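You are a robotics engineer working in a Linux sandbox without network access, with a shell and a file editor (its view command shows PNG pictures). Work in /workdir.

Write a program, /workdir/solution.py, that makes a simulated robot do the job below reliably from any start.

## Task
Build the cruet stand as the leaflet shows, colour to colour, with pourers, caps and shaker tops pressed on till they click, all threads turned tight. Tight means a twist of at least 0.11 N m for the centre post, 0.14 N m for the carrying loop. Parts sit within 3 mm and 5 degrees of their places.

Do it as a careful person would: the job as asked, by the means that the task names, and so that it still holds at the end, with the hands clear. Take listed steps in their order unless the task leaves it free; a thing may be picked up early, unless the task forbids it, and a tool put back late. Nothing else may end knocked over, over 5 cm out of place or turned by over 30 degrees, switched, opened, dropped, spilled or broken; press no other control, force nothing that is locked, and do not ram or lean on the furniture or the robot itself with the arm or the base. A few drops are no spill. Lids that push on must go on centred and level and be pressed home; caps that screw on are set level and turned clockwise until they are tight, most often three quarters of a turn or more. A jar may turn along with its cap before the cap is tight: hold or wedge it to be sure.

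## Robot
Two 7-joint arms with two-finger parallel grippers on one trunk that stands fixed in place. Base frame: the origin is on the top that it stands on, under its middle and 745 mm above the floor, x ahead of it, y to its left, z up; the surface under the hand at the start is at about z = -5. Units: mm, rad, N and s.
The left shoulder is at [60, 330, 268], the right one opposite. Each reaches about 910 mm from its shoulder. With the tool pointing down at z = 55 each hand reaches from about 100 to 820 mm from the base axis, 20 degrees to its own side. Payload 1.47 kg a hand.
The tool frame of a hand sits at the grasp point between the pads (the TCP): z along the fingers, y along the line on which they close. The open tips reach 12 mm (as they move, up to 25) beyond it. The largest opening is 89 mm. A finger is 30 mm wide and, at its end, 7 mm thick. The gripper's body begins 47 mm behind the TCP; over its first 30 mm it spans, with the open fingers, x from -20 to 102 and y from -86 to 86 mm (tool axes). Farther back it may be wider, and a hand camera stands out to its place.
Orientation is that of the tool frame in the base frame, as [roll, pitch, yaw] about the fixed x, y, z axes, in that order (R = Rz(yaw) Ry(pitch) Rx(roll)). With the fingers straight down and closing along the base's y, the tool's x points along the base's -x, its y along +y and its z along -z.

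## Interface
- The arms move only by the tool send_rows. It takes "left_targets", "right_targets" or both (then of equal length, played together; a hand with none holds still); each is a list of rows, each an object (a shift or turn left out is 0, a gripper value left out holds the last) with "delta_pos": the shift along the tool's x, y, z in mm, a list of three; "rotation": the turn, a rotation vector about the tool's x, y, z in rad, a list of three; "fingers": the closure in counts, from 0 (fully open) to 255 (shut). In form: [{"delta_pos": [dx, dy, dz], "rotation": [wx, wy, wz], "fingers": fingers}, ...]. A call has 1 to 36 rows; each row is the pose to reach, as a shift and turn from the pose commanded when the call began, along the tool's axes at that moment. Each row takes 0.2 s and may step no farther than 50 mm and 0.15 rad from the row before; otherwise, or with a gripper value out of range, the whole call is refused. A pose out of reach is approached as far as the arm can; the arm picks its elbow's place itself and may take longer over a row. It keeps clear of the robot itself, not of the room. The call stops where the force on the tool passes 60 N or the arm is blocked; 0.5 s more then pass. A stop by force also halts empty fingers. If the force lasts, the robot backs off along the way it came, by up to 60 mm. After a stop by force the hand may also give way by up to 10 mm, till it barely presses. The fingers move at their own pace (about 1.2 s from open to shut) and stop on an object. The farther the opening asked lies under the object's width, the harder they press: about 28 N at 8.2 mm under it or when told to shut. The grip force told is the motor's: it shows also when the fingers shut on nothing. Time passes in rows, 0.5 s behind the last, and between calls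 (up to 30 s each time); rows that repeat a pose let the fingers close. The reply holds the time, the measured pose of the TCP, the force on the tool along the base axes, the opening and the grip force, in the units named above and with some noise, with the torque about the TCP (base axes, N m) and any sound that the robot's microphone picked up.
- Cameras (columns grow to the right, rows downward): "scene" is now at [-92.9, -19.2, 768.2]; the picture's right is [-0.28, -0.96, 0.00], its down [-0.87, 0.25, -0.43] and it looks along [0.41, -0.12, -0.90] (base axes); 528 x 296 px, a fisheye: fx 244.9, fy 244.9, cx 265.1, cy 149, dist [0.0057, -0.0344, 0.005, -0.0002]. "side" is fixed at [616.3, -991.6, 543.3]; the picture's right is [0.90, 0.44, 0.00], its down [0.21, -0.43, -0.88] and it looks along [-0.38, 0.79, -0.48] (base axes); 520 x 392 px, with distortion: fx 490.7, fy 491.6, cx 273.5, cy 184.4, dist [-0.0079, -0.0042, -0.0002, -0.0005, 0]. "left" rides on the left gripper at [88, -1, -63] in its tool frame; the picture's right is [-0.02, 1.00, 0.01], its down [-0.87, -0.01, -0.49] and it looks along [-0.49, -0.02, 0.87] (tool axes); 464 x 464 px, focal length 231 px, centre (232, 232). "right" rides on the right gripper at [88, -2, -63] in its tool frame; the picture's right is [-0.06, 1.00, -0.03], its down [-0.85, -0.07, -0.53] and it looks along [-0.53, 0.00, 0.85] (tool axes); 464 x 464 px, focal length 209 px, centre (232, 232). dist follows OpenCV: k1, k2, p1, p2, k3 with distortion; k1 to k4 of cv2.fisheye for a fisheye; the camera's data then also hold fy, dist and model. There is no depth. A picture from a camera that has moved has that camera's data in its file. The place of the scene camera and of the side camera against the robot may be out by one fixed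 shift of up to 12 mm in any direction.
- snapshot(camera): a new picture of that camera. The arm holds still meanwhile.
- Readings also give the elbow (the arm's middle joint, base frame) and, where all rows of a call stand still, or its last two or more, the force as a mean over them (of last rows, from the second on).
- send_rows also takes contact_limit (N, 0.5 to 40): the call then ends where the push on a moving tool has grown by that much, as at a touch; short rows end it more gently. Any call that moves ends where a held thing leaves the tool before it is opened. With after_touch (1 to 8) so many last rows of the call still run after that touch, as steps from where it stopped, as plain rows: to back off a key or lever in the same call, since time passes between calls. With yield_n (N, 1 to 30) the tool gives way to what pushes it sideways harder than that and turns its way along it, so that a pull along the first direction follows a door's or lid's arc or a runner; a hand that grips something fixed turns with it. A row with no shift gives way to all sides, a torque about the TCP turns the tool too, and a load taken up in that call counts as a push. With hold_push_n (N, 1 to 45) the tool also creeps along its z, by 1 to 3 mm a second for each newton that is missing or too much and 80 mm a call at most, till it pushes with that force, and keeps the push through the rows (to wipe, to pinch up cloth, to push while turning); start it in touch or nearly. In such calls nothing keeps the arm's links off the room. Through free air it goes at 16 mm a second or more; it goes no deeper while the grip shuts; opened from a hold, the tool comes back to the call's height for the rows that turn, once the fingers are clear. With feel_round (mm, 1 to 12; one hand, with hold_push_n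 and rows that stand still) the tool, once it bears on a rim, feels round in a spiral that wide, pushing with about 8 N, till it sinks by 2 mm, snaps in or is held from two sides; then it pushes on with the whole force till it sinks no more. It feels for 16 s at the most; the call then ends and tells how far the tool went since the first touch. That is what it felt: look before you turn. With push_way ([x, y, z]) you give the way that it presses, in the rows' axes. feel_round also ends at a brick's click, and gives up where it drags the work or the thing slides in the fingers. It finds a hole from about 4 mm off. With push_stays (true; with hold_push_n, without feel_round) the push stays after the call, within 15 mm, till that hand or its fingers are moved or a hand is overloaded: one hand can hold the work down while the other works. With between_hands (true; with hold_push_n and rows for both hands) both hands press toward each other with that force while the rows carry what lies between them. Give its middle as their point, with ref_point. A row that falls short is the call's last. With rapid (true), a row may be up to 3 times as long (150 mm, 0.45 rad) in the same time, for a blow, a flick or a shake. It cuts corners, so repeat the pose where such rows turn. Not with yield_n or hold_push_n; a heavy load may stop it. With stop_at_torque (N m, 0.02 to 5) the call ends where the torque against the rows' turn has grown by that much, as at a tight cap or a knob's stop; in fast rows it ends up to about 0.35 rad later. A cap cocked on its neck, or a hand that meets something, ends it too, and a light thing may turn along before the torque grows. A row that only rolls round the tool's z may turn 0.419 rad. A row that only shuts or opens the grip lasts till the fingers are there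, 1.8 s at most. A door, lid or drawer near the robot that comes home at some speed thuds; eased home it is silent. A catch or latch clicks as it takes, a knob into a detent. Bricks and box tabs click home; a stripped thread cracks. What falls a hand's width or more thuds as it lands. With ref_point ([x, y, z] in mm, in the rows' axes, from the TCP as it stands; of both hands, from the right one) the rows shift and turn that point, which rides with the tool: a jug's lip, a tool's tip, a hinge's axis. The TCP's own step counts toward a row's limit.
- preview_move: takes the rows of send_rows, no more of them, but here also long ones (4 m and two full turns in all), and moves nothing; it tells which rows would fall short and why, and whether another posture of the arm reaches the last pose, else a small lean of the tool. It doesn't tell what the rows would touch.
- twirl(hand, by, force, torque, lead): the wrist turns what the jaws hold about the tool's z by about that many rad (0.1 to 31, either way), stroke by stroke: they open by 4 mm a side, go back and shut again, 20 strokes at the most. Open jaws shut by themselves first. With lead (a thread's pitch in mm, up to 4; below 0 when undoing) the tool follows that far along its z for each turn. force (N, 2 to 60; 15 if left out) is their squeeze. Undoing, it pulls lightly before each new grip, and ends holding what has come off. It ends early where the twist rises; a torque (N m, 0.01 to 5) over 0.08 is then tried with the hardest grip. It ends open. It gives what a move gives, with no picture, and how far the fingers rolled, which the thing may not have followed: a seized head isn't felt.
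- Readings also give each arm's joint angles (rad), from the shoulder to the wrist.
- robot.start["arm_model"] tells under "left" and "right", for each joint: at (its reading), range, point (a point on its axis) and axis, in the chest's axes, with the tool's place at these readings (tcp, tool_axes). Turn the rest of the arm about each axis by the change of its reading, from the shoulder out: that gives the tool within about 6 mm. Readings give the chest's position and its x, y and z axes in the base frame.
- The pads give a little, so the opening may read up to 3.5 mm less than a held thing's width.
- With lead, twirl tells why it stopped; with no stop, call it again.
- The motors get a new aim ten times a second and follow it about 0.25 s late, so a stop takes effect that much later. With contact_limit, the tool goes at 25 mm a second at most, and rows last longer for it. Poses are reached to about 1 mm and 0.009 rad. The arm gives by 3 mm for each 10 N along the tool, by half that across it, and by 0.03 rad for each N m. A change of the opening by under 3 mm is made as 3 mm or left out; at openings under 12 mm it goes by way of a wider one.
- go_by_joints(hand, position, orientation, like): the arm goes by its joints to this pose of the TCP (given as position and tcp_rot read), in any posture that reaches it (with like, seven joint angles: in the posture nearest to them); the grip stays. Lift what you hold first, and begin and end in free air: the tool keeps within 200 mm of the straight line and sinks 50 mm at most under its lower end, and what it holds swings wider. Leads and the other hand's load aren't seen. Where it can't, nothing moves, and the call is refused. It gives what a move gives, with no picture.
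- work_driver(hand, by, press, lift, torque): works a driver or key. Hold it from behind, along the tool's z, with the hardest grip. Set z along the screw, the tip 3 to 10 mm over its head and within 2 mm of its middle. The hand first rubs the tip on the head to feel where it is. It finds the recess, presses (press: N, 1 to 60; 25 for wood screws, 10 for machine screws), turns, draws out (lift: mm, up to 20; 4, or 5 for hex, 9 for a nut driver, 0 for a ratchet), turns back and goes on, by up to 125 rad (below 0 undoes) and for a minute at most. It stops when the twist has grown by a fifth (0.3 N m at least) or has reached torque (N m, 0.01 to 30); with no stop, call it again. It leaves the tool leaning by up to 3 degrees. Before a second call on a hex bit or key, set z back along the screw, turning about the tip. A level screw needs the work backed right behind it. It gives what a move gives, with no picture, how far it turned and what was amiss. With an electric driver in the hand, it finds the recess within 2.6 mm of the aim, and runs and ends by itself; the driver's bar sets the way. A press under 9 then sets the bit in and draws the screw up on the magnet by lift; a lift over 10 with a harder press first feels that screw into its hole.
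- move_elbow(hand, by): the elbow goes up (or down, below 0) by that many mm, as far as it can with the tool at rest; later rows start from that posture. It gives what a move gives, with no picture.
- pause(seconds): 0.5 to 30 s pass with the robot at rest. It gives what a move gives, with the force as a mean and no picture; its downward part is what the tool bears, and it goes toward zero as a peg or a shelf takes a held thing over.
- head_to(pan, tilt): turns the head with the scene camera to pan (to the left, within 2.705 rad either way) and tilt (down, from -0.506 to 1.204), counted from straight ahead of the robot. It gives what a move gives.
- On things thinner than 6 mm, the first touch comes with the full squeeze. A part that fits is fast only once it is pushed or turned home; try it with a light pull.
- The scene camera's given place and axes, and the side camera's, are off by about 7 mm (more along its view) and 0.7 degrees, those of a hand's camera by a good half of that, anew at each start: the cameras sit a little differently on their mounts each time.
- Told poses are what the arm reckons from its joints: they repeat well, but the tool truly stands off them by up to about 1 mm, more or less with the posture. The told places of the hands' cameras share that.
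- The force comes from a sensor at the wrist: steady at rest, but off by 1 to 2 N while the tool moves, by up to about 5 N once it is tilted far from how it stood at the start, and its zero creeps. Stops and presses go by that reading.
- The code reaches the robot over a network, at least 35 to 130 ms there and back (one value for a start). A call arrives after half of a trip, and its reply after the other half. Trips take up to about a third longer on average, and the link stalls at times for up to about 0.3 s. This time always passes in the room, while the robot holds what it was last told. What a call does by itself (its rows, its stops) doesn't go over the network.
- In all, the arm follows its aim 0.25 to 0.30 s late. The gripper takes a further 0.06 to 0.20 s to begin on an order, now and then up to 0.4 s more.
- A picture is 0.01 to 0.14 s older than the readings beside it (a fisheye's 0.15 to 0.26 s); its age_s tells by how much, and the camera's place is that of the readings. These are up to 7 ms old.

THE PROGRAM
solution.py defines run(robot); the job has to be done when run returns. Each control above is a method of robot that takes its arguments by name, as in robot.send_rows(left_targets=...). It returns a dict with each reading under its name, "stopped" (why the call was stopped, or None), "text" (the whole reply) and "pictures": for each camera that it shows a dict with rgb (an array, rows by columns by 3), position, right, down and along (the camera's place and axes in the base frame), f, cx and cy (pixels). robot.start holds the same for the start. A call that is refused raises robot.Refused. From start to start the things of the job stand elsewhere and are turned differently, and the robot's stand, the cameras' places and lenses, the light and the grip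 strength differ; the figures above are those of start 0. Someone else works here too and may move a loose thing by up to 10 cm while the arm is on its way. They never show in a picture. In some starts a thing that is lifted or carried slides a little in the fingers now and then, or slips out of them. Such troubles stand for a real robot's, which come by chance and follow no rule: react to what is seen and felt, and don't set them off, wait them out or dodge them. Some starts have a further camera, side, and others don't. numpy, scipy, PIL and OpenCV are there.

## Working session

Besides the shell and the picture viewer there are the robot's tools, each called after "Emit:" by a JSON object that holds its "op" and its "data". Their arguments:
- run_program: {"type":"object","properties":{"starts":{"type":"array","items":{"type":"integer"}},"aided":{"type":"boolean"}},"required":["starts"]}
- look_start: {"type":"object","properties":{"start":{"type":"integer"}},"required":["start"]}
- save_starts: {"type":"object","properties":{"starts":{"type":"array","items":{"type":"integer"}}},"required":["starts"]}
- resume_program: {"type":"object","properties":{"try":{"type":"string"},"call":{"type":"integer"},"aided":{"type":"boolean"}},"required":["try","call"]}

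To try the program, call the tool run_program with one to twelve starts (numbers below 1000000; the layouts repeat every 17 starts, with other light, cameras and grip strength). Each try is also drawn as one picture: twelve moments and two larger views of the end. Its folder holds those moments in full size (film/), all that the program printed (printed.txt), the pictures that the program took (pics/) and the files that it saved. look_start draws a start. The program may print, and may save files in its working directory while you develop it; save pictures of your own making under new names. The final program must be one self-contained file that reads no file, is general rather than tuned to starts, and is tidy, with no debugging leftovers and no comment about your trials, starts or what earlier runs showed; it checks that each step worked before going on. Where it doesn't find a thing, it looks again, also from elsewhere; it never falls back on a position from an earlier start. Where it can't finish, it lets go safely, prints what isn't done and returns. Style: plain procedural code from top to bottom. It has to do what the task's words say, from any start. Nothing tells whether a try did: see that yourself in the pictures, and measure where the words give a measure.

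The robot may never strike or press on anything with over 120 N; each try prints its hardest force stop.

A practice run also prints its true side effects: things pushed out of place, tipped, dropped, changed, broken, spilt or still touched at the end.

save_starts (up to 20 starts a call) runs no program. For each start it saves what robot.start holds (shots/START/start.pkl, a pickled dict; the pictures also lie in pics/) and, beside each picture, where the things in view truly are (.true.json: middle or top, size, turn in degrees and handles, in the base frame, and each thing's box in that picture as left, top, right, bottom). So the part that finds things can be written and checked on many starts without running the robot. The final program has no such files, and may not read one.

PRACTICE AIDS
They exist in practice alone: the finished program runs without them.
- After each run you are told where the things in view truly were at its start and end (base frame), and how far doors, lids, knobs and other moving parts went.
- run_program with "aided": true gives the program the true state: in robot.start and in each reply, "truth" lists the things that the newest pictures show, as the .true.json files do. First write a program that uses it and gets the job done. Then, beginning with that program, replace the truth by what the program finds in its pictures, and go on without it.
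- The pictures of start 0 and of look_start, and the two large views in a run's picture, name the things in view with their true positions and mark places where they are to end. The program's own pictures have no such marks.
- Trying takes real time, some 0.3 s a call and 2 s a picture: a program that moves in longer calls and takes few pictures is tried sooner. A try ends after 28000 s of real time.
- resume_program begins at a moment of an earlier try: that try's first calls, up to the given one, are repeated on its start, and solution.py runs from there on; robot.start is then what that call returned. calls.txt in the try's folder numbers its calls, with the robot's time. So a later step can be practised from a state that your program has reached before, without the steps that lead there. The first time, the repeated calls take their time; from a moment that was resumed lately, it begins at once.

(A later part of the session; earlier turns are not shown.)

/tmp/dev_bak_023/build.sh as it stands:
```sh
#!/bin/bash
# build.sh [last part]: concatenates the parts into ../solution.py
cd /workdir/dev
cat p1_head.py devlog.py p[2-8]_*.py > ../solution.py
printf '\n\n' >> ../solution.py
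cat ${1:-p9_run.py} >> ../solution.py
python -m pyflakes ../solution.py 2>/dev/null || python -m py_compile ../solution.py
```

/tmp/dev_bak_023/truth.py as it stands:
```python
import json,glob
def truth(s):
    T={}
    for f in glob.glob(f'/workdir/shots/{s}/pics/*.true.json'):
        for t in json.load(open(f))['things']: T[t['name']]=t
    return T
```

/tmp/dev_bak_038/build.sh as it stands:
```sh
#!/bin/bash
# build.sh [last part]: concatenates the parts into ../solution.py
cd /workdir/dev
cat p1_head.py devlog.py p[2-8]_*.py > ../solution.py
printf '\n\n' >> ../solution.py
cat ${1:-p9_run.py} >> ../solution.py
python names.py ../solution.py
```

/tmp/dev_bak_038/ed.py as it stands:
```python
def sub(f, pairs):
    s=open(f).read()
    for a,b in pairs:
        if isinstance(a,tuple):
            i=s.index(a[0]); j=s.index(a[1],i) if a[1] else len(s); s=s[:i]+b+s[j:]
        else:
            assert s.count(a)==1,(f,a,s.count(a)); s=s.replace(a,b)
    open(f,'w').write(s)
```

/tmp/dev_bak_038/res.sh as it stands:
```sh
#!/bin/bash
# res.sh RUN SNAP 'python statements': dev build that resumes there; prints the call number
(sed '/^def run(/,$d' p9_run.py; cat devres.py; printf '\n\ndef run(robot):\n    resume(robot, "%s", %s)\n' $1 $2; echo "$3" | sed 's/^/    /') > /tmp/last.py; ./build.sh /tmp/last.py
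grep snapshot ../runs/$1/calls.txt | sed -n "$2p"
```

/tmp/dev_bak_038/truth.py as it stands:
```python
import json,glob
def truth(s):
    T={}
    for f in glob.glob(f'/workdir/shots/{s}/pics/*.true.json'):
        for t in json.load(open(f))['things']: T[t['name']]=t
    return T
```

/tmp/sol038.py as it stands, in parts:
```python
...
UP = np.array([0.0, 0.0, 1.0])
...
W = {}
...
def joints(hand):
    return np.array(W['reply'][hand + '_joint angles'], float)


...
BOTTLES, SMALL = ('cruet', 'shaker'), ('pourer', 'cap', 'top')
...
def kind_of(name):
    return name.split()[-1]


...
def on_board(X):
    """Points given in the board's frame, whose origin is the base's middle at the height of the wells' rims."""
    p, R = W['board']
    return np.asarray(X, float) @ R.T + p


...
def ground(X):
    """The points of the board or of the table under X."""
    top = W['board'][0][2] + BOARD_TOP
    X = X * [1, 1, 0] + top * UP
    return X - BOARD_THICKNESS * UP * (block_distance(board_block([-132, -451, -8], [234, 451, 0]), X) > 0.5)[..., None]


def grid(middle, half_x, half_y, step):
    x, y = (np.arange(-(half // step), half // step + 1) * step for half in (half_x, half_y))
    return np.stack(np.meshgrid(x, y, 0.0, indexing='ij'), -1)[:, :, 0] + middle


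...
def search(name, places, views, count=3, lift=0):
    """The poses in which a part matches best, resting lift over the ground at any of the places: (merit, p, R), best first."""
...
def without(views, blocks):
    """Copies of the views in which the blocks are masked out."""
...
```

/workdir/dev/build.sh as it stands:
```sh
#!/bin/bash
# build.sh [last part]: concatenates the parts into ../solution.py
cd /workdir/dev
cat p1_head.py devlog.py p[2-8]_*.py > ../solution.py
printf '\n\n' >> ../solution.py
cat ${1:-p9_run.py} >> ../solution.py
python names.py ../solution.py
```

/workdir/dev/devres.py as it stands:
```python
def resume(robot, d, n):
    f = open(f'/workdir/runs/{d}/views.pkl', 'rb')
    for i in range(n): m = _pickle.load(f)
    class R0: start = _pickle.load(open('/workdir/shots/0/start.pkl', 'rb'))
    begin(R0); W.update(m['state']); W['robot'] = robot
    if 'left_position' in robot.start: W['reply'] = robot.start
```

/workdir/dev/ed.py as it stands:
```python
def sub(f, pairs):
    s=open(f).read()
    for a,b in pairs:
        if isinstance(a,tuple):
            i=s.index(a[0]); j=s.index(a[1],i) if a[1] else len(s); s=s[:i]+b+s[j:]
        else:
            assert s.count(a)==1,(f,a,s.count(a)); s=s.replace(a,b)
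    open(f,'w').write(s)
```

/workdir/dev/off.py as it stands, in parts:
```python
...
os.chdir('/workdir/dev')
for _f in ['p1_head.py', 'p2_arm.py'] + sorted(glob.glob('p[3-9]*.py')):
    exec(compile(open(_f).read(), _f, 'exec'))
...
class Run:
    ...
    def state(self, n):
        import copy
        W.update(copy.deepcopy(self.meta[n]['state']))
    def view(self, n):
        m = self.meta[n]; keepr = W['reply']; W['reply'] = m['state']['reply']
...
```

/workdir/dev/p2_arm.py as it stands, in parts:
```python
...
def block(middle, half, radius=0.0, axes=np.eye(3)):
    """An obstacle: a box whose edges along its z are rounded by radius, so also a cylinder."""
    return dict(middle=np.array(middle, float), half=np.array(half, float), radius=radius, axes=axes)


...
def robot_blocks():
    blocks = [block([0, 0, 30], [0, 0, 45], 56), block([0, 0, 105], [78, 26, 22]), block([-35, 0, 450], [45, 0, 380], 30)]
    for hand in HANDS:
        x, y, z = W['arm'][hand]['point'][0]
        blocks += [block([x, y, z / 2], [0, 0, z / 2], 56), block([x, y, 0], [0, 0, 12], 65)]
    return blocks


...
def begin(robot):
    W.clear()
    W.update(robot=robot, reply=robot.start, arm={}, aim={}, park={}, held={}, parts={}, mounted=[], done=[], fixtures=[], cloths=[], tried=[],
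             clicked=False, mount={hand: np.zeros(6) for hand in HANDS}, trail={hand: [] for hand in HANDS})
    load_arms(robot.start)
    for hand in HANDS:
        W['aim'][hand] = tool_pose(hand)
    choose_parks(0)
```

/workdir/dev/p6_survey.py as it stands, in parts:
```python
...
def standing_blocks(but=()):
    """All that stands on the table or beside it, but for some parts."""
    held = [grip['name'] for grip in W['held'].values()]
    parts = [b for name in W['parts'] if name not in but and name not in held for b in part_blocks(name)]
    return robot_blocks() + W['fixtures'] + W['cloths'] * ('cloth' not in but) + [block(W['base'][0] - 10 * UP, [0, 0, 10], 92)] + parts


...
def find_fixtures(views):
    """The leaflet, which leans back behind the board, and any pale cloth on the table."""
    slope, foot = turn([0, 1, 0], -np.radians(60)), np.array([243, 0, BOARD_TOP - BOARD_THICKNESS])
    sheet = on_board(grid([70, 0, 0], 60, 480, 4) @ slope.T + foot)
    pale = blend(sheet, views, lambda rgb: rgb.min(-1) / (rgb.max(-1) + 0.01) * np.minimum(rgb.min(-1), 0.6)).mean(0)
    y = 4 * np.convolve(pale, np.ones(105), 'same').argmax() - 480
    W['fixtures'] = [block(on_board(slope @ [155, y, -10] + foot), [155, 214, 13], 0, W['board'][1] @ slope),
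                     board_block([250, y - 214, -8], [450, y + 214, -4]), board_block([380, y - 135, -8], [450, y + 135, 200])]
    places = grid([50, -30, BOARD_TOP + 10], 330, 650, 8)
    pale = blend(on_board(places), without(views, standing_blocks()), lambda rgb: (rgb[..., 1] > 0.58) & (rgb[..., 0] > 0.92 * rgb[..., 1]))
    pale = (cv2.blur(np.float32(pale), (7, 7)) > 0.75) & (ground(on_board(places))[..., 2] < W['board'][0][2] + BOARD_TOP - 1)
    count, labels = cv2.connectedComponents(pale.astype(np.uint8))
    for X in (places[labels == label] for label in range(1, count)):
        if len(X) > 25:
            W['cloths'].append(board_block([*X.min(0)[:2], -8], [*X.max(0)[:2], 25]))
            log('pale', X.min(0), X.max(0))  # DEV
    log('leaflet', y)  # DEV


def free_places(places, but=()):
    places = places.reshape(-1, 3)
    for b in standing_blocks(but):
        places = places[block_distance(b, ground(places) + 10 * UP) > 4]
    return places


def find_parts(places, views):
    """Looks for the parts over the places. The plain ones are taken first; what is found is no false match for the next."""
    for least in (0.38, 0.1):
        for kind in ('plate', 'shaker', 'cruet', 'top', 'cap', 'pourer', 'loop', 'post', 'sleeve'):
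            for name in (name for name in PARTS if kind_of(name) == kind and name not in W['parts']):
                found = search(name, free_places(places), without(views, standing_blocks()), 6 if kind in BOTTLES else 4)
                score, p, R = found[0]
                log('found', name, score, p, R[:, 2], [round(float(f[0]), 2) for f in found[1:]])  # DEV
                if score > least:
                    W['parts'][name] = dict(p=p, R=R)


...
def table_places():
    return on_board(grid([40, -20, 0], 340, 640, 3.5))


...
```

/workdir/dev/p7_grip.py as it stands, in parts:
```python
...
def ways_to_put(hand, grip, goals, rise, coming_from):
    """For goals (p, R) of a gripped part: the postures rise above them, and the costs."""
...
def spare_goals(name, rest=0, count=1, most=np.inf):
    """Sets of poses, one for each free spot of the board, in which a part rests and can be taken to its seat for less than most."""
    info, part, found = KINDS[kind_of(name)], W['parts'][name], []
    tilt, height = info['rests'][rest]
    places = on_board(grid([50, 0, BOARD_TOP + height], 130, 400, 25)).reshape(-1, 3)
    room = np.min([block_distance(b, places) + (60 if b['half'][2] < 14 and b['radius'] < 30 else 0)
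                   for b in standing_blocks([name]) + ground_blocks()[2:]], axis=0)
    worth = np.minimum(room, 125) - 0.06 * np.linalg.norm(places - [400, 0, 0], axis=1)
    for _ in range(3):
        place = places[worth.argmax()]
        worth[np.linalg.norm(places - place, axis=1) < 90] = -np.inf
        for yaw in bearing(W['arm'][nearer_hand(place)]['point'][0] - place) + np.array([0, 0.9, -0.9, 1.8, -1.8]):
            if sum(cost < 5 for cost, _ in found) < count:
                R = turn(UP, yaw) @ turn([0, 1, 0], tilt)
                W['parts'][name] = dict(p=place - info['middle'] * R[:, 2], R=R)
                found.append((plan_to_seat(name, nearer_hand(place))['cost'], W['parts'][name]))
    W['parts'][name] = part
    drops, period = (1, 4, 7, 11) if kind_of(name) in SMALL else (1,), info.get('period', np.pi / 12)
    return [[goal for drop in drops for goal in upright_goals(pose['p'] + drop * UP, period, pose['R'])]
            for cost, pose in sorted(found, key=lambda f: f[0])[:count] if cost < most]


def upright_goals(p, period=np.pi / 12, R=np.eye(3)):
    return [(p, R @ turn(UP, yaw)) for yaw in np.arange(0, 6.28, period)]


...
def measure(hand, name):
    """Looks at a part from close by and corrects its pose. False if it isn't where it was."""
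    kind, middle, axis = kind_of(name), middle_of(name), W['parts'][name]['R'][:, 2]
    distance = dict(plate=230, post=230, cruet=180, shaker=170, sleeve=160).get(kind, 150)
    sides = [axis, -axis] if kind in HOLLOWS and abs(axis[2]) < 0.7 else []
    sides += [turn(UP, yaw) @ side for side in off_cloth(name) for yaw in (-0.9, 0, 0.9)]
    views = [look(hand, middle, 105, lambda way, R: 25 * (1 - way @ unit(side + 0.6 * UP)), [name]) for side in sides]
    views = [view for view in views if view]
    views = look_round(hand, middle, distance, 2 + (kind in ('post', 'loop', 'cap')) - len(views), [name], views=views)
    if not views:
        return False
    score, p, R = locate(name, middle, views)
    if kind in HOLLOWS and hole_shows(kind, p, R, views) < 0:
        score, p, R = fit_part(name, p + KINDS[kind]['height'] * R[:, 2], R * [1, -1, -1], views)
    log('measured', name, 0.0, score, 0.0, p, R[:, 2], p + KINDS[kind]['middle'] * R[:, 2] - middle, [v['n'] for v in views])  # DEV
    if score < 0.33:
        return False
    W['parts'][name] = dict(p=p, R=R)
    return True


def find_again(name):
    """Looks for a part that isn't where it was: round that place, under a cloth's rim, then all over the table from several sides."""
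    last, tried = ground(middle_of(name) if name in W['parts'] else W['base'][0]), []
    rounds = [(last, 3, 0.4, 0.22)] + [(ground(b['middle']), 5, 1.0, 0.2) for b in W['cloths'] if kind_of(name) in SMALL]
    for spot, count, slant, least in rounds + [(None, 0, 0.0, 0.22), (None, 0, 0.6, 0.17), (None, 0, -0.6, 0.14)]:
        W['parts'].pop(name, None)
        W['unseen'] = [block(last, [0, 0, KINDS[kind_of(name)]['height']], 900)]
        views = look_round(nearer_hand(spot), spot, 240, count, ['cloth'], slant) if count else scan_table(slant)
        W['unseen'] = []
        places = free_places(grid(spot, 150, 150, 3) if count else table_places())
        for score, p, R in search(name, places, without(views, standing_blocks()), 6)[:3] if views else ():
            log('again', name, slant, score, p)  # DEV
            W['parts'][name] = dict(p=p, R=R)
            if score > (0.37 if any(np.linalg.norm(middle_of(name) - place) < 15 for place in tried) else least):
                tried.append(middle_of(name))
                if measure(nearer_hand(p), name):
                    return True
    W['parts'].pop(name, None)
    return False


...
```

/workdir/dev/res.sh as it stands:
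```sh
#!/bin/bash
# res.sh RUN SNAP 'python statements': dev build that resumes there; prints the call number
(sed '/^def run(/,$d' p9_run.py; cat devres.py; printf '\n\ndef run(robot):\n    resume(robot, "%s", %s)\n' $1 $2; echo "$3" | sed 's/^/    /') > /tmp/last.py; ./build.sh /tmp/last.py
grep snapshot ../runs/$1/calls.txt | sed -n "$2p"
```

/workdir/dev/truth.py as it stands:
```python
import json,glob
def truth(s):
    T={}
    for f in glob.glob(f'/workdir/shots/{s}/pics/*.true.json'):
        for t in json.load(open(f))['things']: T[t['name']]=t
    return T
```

```bash
cd /workdir/dev && cat > /tmp/e2.py <<'EOF'
from ed import sub
sub('p6_survey.py', [("""    return robot_blocks() + W['fixtures'] + W['cloths'] * ('cloth' not in but) + [block(W['base'][0] - 10 * UP, [0, 0, 10], 92)] + parts
""", """    others = W['leaflet'] * ('leaflet' not in but) + W['cloths'] * ('cloth' not in but)
    return robot_blocks() + others + [block(W['base'][0] - 10 * UP, [0, 0, 10], 92)] + parts
"""),
("""    W['fixtures'] = [block(on_board(slope @ [155, y, -10] + foot), [155, 214, 13], 0, W['board'][1] @ slope),
                     board_block""", """    W['leaflet'] = [block(on_board(slope @ [155, y, -10] + foot), [155, 214, 13], 0, W['board'][1] @ slope),
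                    board_block"""),
("""def find_parts(places, views):
    \"\"\"Looks for the parts over the places. The plain ones are taken first; what is found is no false match for the next.\"\"\"
""", """def search_between(name, places, views, count):
    \"\"\"Searches for a part with all masked out that is known already. The sleeve's top, though, may show only against the leaflet.\"\"\"
    return search(name, free_places(places), without(views, standing_blocks(['leaflet'] * (name == 'sleeve'))), count)


def find_parts(places, views):
    \"\"\"Looks for the parts over the places. The plain ones are taken first; what is found is no false match for the next.\"\"\"
"""),
("search(name, free_places(places), without(views, standing_blocks()), 6 if kind in BOTTLES else 4)", "search_between(name, places, views, 6 if kind in BOTTLES else 4)")])
sub('p2_arm.py', [("fixtures=[]", "leaflet=[]")])
sub('p7_grip.py', [("""        places = free_places(grid(spot, 150, 150, 3) if count else table_places())
        for score, p, R in search(name, places, without(views, standing_blocks()), 6)[:3] if views else ():
""", """        places = grid(spot, 150, 150, 3) if count else table_places()
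        for score, p, R in search_between(name, places, views, 6)[:3] if views else ():
"""),
("""    if score < 0.33:
        return False
""", """    # The board's wooden strips look a little like a sleeve that lies.
    if score < (0.42 if name == 'sleeve' else 0.33):
        return False
""")])
sub('devres.py', [("W['robot'] = robot\n", "W['robot'] = robot; W['leaflet'] = W.pop('fixtures', W['leaflet'])\n")])
sub('off.py', [("        W.update(copy.deepcopy(self.meta[n]['state']))\n", "        W.update(copy.deepcopy(self.meta[n]['state'])); W['leaflet'] = W.pop('fixtures', W['leaflet'])\n")])
EOF
PYTHONPATH=. python /tmp/e2.py && grep -n "fixtures" p*.py; ./res.sh 038_start140 33 '
def do(name):
    for k in range(6):
        if name not in W["done"]:
            log("==", name, k)
            mount(name)
hand = pick("plate")
put_down(hand, upright_goals(on_board([100, 390, BOARD_TOP + 6]), np.pi / 6))
log("LAID", W["parts"]["plate"])
do("plate")
hand = pick("sleeve")
slide(hand, np.array([400., -300, 190]))
R = tool_axes(2.5)
q = find_postures(hand, np.array([[[400., -300, 190]]]), R[None, None], obstacles(), joints(hand))[0][0]
travel(hand, q)
slide(hand, np.array([400., -300, 70]), tool_axes(2.5, -0.8), step=15)
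let_go(hand)
do("sleeve")
park("left"); park("right")
print(W["done"])
'
```

```text
p6_survey.py:135:def find_fixtures(views):
p6_survey.py:202:    find_fixtures(views)
unused: ['build', 'survey', '_copy']
120 239.1 s snapshot
```

Emit:
{"op": "resume_program", "data": {"try": "038_start140", "call": 120, "aided": true}}

```text
start 140: the program ran to its end; ended at 460 s after 147 calls; force stops 0; side effects: none; picture: runs/046_start140/film.png
truly, at the start (base frame, mm): ring plate middle [505.0, 198.0, 13.0], turned -100.0 degrees; wooden sleeve middle [512.0, -247.0, 47.0], turned 76.0 degrees; soy cruet middle [519.0, -426.0, 54.0], turned 120.0 degrees; vinegar cruet middle [370.0, 258.0, 54.0], turned -82.0 degrees; chilli cruet middle [319.0, 117.0, 54.0], turned 40.0 degrees; sesame cruet middle [521.0, -606.0, 54.0], turned -12.0 degrees; pepper shaker middle [520.0, -324.0, 42.0], turned 175.0 degrees; spice shaker middle [445.0, -602.0, 42.0], turned -179.0 degrees; centre post middle [379.0, -24.0, 74.0], turned -117.0 degrees; carrying loop middle [493.0, -126.0, 12.0], turned 34.0 degrees; black pourer middle [133.0, -470.0, 7.0], turned 131.0 degrees; black spout cap middle [95.0, 111.0, 4.0], turned -32.0 degrees; blue pourer middle [146.0, -46.0, 7.0], turned 101.0 degrees; blue spout cap middle [195.0, -578.0, 12.0], turned 101.0 degrees; red pourer middle [205.0, -526.0, 15.0], turned 61.0 degrees; red spout cap middle [88.0, 225.0, 4.0], turned -96.0 degrees
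truly, at the end (base frame, mm): ring plate middle [316.0, -156.0, 55.0], turned -91.0 degrees; wooden sleeve middle [316.0, -157.0, 105.0], turned -89.0 degrees; soy cruet middle [519.0, -426.0, 54.0], turned 120.0 degrees; vinegar cruet middle [370.0, 258.0, 54.0], turned -82.0 degrees; chilli cruet middle [319.0, 117.0, 54.0], turned 40.0 degrees; sesame cruet middle [521.0, -606.0, 54.0], turned -12.0 degrees; pepper shaker middle [520.0, -324.0, 42.0], turned 175.0 degrees; spice shaker middle [445.0, -601.0, 42.0], turned -179.0 degrees; centre post middle [316.0, -157.0, 86.0], turned -103.0 degrees; carrying loop middle [493.0, -126.0, 12.0], turned 34.0 degrees; black pourer middle [133.0, -470.0, 7.0], turned 131.0 degrees; black spout cap middle [95.0, 111.0, 4.0], turned -32.0 degrees; blue pourer middle [146.0, -46.0, 7.0], turned 101.0 degrees; blue spout cap middle [193.0, -577.0, 12.0], turned 176.0 degrees; red pourer middle [203.0, -525.0, 15.0], turned 130.0 degrees; red spout cap middle [88.0, 225.0, 4.0], turned -96.0 degrees
['post', 'plate', 'sleeve']
```

```bash
cd /workdir/dev && grep -v '   \. \|snap\|twist\|grip.*\[' ../runs/046_start140/log.txt | cut -c1-220
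```

```text
[243.0 5] measured plate 0.0 0.62 0.0 [505.26 197.76   8.33] [-0.02  0.06  1.  ] [-0.35  0.24 -3.11] [1, 2]
[249.6 11] grip plate ('left', -10, 0.0, 3.5, 4.1, 6.2)
[249.6 11] still there plate 0.52
[262.8 25] left plate 0.5 0.1
[262.8 25] LAID {'p': array([504.42, 198.29,   8.63]), 'R': array([[ 0.65, -0.76, -0.01],
       [ 0.76,  0.64,  0.06],
       [-0.04, -0.05,  1.  ]])}
[262.8 25] == plate 0
[268.6 30] measured plate 0.0 0.61 0.0 [505.01 198.5    8.14] [-0.02  0.06  1.  ] [ 0.56  0.21 -0.5 ] [5, 6]
[274.0 35] grip plate ('left', 0, 0.0, 0.9, 4.3, 6.9)
[274.0 35] still there plate 0.54
[279.1 40] in hand plate 0.0 0.46
[283.0 45] in hand plate -0.5 0.49
[293.0 57] poke 0 0 -0.87 [0. 0. 0.]
[296.2 60] left plate 0.53 0.05
[305.7 67] base 0.48 [-0.29 -0.31 -0.29] -0.7
[305.7 68] plate 0.69 [ 0.69  0.25 29.5 ] 58.52
[305.7 69] INSPECT plate 0.64 [ 0.71  0.26 -0.79] 0.77 [11, 12]
[305.7 69] grip sleeve None None
[313.2 77] measured sleeve 0.0 0.24 0.0 [306.15 284.7   13.45] [ 1.   -0.01 -0.  ] [ 14.97   1.74 -70.01] [13, 14]
[323.1 86] again sleeve 0.4 0.45 [199.55 310.67   7.07]
[332.2 94] measured sleeve 0.0 0.33 0.0 [193.41 306.54   6.6 ] [ 1.   -0.01 -0.  ] [-5.98  0.21 -0.52] [18, 19]
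[332.2 94] again sleeve 0.4 0.4 [384.9  283.11  15.07]
[338.2 101] measured sleeve 0.0 0.25 0.0 [216.65 295.79  20.8 ] [ 1.   -0.01  0.  ] [-8.53  5.28  5.76] [20, 21]
[338.2 101] again sleeve 0.4 0.38 [280.38 280.76  15.07]
[345.3 108] measured sleeve 0.0 0.26 0.0 [456.59 280.52  13.68] [-1.   0.1  0. ] [16.61  7.73 -1.38] [22, 23]
[367.1 126] again sleeve 0.0 0.67 [ 512.27 -246.82    3.57]
[375.1 132] measured sleeve 0.0 0.7 0.0 [ 513.29 -247.17    4.35] [-0.  0.  1.] [ 0.77 -0.35  0.79] [32, 33]
[378.8 135] grip sleeve ('right', 0, 0.0, 0.0, 0.4, 2.0)
[378.8 135] still there sleeve 0.71
[394.1 152] NOTE clings sleeve -0.09 0.07
[394.1 152] == sleeve 0
[402.0 164] measured sleeve 0.0 0.35 0.0 [ 441.92 -344.64   11.81] [-0.72  0.69  0.1 ] [-17.17  11.26 -47.98] [36, 37]
[412.7 174] again sleeve 0.4 0.56 [ 369.56 -278.71   15.07]
[418.9 179] measured sleeve 0.0 0.52 0.0 [ 369.23 -279.29   14.99] [ 0.75 -0.66 -0.  ] [ 0.31  0.13 -0.15] [41, 42]
[425.3 183] grip sleeve ('right', -75, 0.0, 5.3, 6.4, 9.0)
[425.3 183] still there sleeve 0.38
[430.3 187] in hand sleeve -1.5 0.5
[437.1 197] in hand sleeve -0.5 0.54
[446.8 209] poke 0 0 -0.57 [0. 0. 0.]
[450.3 212] left sleeve 0.59 0.14
[457.0 217] base 0.57 [ 0.39  0.31 -0.33] -0.72
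[457.0 218] plate 0.72 [ 0.64  0.44 30.82] 59.0
[457.0 218] INSPECT sleeve 0.65 [ 0.2  -0.63  0.55] 0.12 [47, 48]
```

```bash
cd /workdir/dev && ./res.sh 038_start140 33 '
def do(name):
    for k in range(6):
        if name not in W["done"]:
            log("==", name, k)
            mount(name)
hand = pick("plate")
put_down(hand, upright_goals(ground(np.array([400., 430, 0])) + 6 * UP, np.pi / 6))
log("LAID", W["parts"]["plate"])
do("plate")
park("left"); park("right")
print(W["done"])
'
```

```text
unused: ['build', 'survey', '_copy']
120 239.1 s snapshot
```

Emit:
{"op": "resume_program", "data": {"try": "038_start140", "call": 120, "aided": true}}

```text
start 140: the program ran to its end; ended at 312 s after 48 calls; force stops 0; side effects: none; picture: runs/047_start140/film.png
truly, at the start (base frame, mm): ring plate middle [505.0, 198.0, 13.0], turned -100.0 degrees; wooden sleeve middle [512.0, -247.0, 47.0], turned 76.0 degrees; soy cruet middle [519.0, -426.0, 54.0], turned 120.0 degrees; vinegar cruet middle [370.0, 258.0, 54.0], turned -82.0 degrees; chilli cruet middle [319.0, 117.0, 54.0], turned 40.0 degrees; sesame cruet middle [521.0, -606.0, 54.0], turned -12.0 degrees; pepper shaker middle [520.0, -324.0, 42.0], turned 175.0 degrees; spice shaker middle [445.0, -602.0, 42.0], turned -179.0 degrees; centre post middle [379.0, -24.0, 74.0], turned -117.0 degrees; carrying loop middle [493.0, -126.0, 12.0], turned 34.0 degrees; black pourer middle [133.0, -470.0, 7.0], turned 131.0 degrees; black spout cap middle [95.0, 111.0, 4.0], turned -32.0 degrees; blue pourer middle [146.0, -46.0, 7.0], turned 101.0 degrees; blue spout cap middle [195.0, -578.0, 12.0], turned 101.0 degrees; red pourer middle [205.0, -526.0, 15.0], turned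 61.0 degrees; red spout cap middle [88.0, 225.0, 4.0], turned -96.0 degrees
truly, at the end (base frame, mm): ring plate middle [317.0, -157.0, 55.0], turned -91.0 degrees; wooden sleeve middle [512.0, -247.0, 47.0], turned 76.0 degrees; soy cruet middle [519.0, -426.0, 54.0], turned 120.0 degrees; vinegar cruet middle [370.0, 258.0, 54.0], turned -82.0 degrees; chilli cruet middle [319.0, 117.0, 54.0], turned 40.0 degrees; sesame cruet middle [521.0, -606.0, 54.0], turned -12.0 degrees; pepper shaker middle [520.0, -324.0, 42.0], turned 175.0 degrees; spice shaker middle [445.0, -601.0, 42.0], turned -179.0 degrees; centre post middle [316.0, -157.0, 86.0], turned -103.0 degrees; carrying loop middle [493.0, -126.0, 12.0], turned 34.0 degrees; black pourer middle [133.0, -470.0, 7.0], turned 131.0 degrees; black spout cap middle [95.0, 111.0, 4.0], turned -32.0 degrees; blue pourer middle [146.0, -46.0, 7.0], turned 101.0 degrees; blue spout cap middle [193.0, -577.0, 12.0], turned 176.0 degrees; red pourer middle [203.0, -525.0, 15.0], turned 130.0 degrees; red spout cap middle [88.0, 225.0, 4.0], turned -96.0 degrees
['post', 'plate']
```

```bash
cd /workdir/dev && grep -v '   \. \|snap\|twist\|grip.*\[' ../runs/047_start140/log.txt | cut -c1-220
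```

```text
[243.0 5] measured plate 0.0 0.61 0.0 [505.31 197.68   8.31] [-0.02  0.06  1.  ] [-0.3   0.16 -3.14] [1, 2]
[248.5 10] grip plate ('left', -10, 0.0, 3.5, 4.1, 6.2)
[248.5 10] still there plate 0.53
[262.5 24] left plate 0.5 0.12
[262.5 24] LAID {'p': array([505.17, 197.98,   8.59]), 'R': array([[ 0.65, -0.76, -0.02],
       [ 0.76,  0.64,  0.06],
       [-0.03, -0.06,  1.  ]])}
[262.5 24] == plate 0
[268.3 29] measured plate 0.0 0.61 0.0 [505.26 198.02   8.2 ] [-0.02  0.06  1.  ] [ 0.1   0.02 -0.39] [5, 6]
[273.6 34] grip plate ('left', 0, 0.0, 0.9, 4.2, 6.8)
[273.6 34] still there plate 0.58
[279.9 41] in hand plate -2.5 0.42
[282.9 44] in hand plate -2.0 0.34
[294.5 58] poke 0 0 -1.0 [0. 0. 0.]
[297.6 61] left plate 0.53 0.07
[306.4 68] base 0.5 [-0.5  -0.25 -0.36] -0.7
[306.4 68] plate 0.69 [ 1.05 -0.22 29.39] 58.87
[306.4 69] INSPECT plate 0.64 [ 1.07 -0.2  -0.88] 0.24 [11, 12]
```

```bash
cd /workdir/dev && sed -n 1,30p ../runs/047_start140/log.txt | cut -c1-200; cat > d32.py <<'EOF'
from off import *
r=Run('047_start140'); r.state(8)
print(W['held']); hand='left'; grip=W['held'][hand]
for dz in (2,4,6,8,10):
    goals=upright_goals(ground(np.array([400., 430, 0])) + dz * UP, np.pi / 6)
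    print(dz, ways_to_put(hand,grip,goals,30,joints(hand))[1])
EOF
python d32.py
```

```text
[239.1 0] grip plate ('left', 0, 0.0, 0.0, 0.5, 3.0) [ 0.27  0.1   0.03  2.45 -0.01  0.59  0.13]
[240.2 1]    . left [519.3 198.5 170.3] e [-0.03  0.61  0.16] F [ 0.2 -0.1 -0.1] T [ 0.01  0.04 -0.01] w 88.8 0.0
[240.2 1]    snap 1 left
[243.0 3]    . left [483.  160.1 164.8] e [-0.54  0.23  0.46] F [0.3 0.1 0.2] T [-0.01  0.06  0.01] w 88.8 0.1
[243.0 4]    snap 2 left
[243.0 5] measured plate 0.0 0.61 0.0 [505.31 197.68   8.31] [-0.02  0.06  1.  ] [-0.3   0.16 -3.14] [1, 2]
[243.0 5] grip plate ('left', -10, 0.0, 3.5, 4.1, 6.2) [ 0.33  0.49 -0.1   1.86  0.14  0.95 -0.03]
[246.2 8]    . left [484.  160.3 164.5] e [0.46 0.43 0.16] F [ 0.4 -0.2  0.1] T [0.04 0.07 0.02] w 41.3 0.1
[248.5 9]    . left [564.6 190.3  66.1] e [0.14 0.13 0.62] F [ 0.1  0.1 -0.1] T [-0.01  0.03  0.  ] w 41.3 0.0
[248.5 10]    snap 3 left
[248.5 10] grip plate ('left', -10, 0.0, 3.5, 4.1, 6.2)
[248.5 10] still there plate 0.53
[251.0 11]    . left [559.4 189.4  27.9] e [ 0.22  0.26 -0.17] F [ 0.   0.1 -0.1] T [ 0.    0.02 -0.01] w 41.3 0.1
[253.2 14]    . left [559.1 189.3  28.3] e [-0.08  0.16  0.23] F [-0.6  0.   3. ] T [-0.04  0.16 -0.01] w 27.6 27.9
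[254.5 15]    . left [558.8 189.3  71. ] e [-0.38  0.16  0.1 ] F [ 0.2  0.  -0.7] T [ 0.    0.02 -0.01] w 27.6 28.2
[258.3 20]    . left [558.7 189.7  28.7] e [-0.1   0.4  34.13] F [0.3 0.2 0.2] T [-0.05  0.05  0.  ] w 27.6 27.8 stopped in row 16 (left hand): the force on the tool changed by as much as was asked; t
[259.4 21]    . left [558.9 189.5  28.7] e [ 0.1   0.2  34.13] F [-0.1  0.2  0.5] T [-0.05  0.06 -0.03] w 27.6 28.2 stopped in row 3 (left hand): the force on the tool changed by as much as was asked;
[260.7 22]    . left [559.  189.5  28.6] e [ 0.1  0.  -0.1] F [ 0.1  0.2 -0.1] T [-0.04  0.02  0.  ] w 46.8 0.0
[261.5 23]    . left [559.  189.6  31.5] e [ 0.1  0.1 -0.2] F [ 0.3  0.1 -0.1] T [-0.02  0.05 -0.01] w 46.8 0.0
[262.5 23]    . left [563.8 191.   66. ] e [-0.45  0.39 -0.27] F [ 0.2  0.  -0.1] T [0.01 0.04 0.  ] w 46.8 0.0
[262.5 24]    snap 4 left
[262.5 24] left plate 0.5 0.12
[262.5 24] LAID {'p': array([505.17, 197.98,   8.59]), 'R': array([[ 0.65, -0.76, -0.02],
       [ 0.76,  0.64,  0.06],
       [-0.03, -0.06,  1.  ]])}
[262.5 24] == plate 0
[262.5 24] grip plate ('left', 0, 0.0, 3.9, 4.3, 6.2) [0.26 0.08 0.02 2.49 0.1  0.54 0.01]
[264.1 25]    . left [518.9 198.5 166.8] e [ 0.02  0.14 -0.48] F [-0.1  0.2 -0.1] T [-0.03 -0.01  0.01] w 46.8 0.1
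[265.5 26]    . left [519.3 198.6 167.1] e [ 0.42  0.24 -0.18] F [ 0.2  0.1 -0.1] T [-0.02  0.04  0.  ] w 88.8 0.0
[265.5 26]    snap 5 left
{'left': {'name': 'plate', 'p': array([52.96,  0.  , 19.39]), 'R': array([[-0.5 ,  0.86,  0.  ],
       [ 0.86,  0.5 , -0.  ],
       [-0.  ,  0.  , -1.  ]]), 'width': 29.2}}
2 [inf inf inf inf inf inf inf inf inf inf inf inf]
4 [inf inf inf inf inf inf inf inf inf inf inf inf]
6 [3.84 4.04 5.61 4.97 3.7  3.97 3.6  2.92 3.09 3.26 3.45 3.65]
8 [3.04 3.23 4.83 4.19 2.9  3.18 2.8  2.12 2.28 2.46 2.65 2.84]
10 [2.23 2.43 4.06 3.39 2.1  2.38 2.   1.32 1.48 1.66 1.85 2.04]
```

```bash
cd /workdir/dev && cat > /tmp/e3.py <<'EOF'
from ed import sub
sub('p7_grip.py', [("(1, 4, 7, 11) if kind_of(name) in SMALL else (1,)", "(1, 4, 7, 11) if kind_of(name) in SMALL + ('plate', 'loop') else (1,)")])
EOF
PYTHONPATH=. python /tmp/e3.py; ./res.sh 038_start140 33 '
def do(name):
    for k in range(6):
        if name not in W["done"]:
            log("==", name, k)
            mount(name)
hand = pick("plate")
put_down(hand, upright_goals(ground(np.array([400., 430, 0])) + 12 * UP, np.pi / 6))
log("LAID", W["parts"]["plate"])
do("plate")
park("left"); park("right")
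print(W["done"])
'
```

```text
unused: ['survey', 'build', '_copy']
120 239.1 s snapshot
```

Emit:
{"op": "resume_program", "data": {"try": "038_start140", "call": 120, "aided": true}}

```text
start 140: the program ran to its end; ended at 322 s after 55 calls; force stops 0; side effects: none; picture: runs/048_start140/film.png
truly, at the start (base frame, mm): ring plate middle [505.0, 198.0, 13.0], turned -100.0 degrees; wooden sleeve middle [512.0, -247.0, 47.0], turned 76.0 degrees; soy cruet middle [519.0, -426.0, 54.0], turned 120.0 degrees; vinegar cruet middle [370.0, 258.0, 54.0], turned -82.0 degrees; chilli cruet middle [319.0, 117.0, 54.0], turned 40.0 degrees; sesame cruet middle [521.0, -606.0, 54.0], turned -12.0 degrees; pepper shaker middle [520.0, -324.0, 42.0], turned 175.0 degrees; spice shaker middle [445.0, -602.0, 42.0], turned -179.0 degrees; centre post middle [379.0, -24.0, 74.0], turned -117.0 degrees; carrying loop middle [493.0, -126.0, 12.0], turned 34.0 degrees; black pourer middle [133.0, -470.0, 7.0], turned 131.0 degrees; black spout cap middle [95.0, 111.0, 4.0], turned -32.0 degrees; blue pourer middle [146.0, -46.0, 7.0], turned 101.0 degrees; blue spout cap middle [195.0, -578.0, 12.0], turned 101.0 degrees; red pourer middle [205.0, -526.0, 15.0], turned 61.0 degrees; red spout cap middle [88.0, 225.0, 4.0], turned -96.0 degrees
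truly, at the end (base frame, mm): ring plate middle [316.0, -156.0, 55.0], turned -150.0 degrees; wooden sleeve middle [512.0, -247.0, 47.0], turned 76.0 degrees; soy cruet middle [519.0, -426.0, 54.0], turned 120.0 degrees; vinegar cruet middle [370.0, 258.0, 54.0], turned -82.0 degrees; chilli cruet middle [319.0, 117.0, 54.0], turned 40.0 degrees; sesame cruet middle [521.0, -606.0, 54.0], turned -12.0 degrees; pepper shaker middle [520.0, -324.0, 42.0], turned 175.0 degrees; spice shaker middle [445.0, -601.0, 42.0], turned -179.0 degrees; centre post middle [316.0, -157.0, 86.0], turned -103.0 degrees; carrying loop middle [493.0, -126.0, 12.0], turned 34.0 degrees; black pourer middle [133.0, -470.0, 7.0], turned 131.0 degrees; black spout cap middle [95.0, 111.0, 4.0], turned -32.0 degrees; blue pourer middle [146.0, -46.0, 7.0], turned 101.0 degrees; blue spout cap middle [193.0, -577.0, 12.0], turned 176.0 degrees; red pourer middle [203.0, -525.0, 15.0], turned 130.0 degrees; red spout cap middle [88.0, 225.0, 4.0], turned -96.0 degrees
['post', 'plate']
```

```bash
cd /workdir/dev && grep -v '   \. \|snap\|twist\|grip.*\[' ../runs/048_start140/log.txt | cut -c1-220
```

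```text
[242.9 5] measured plate 0.0 0.61 0.0 [505.27 197.78   8.45] [-0.02  0.06  1.  ] [-0.35  0.26 -3.  ] [1, 2]
[248.5 9] grip plate ('left', -10, 0.0, 3.5, 4.1, 6.2)
[248.5 9] still there plate 0.52
[263.8 25] left plate 0.14 0.06
[263.8 25] LAID {'p': array([400.43, 429.13,   6.28]), 'R': array([[ 0.5 , -0.87, -0.  ],
       [ 0.87,  0.5 , -0.  ],
       [ 0.  , -0.  ,  1.  ]])}
[263.8 25] == plate 0
[269.5 30] measured plate 0.0 0.6 0.0 [399.61 430.36  -4.63] [-0.  0.  1.] [ -0.81   1.26 -10.91] [5, 6]
[274.4 34] grip plate ('left', 0, 0.0, 7.0, 7.6, 9.5)
[274.4 34] still there plate 0.55
[280.9 60] in hand plate 1.0 0.57
[286.3 67] in hand plate 1.0 0.53
[291.7 74] poke 0 0 95.54 [0. 0. 0.]
[296.5 78] poke -1 0 98.84 [0. 0. 0.]
[307.3 90] poke 1 0 -1.36 [0. 0. 0.]
[310.4 92] left plate 0.59 0.02
[317.1 98] base 0.47 [-0.84 -0.38 -0.11] -0.65
[317.1 99] plate 0.68 [-0.17  0.97 29.31] -60.04
[317.1 100] INSPECT plate 0.63 [-0.17  1.   -0.91] 0.01 [11, 12]
```

```bash
cd /workdir/dev && ./build.sh && cp -r /workdir/dev /tmp/dev_bak_049 && df -h /workdir | tail -1
```

```text
unused: ['_copy']
/dev/vda        252G  6.9G   75G   9% /
```

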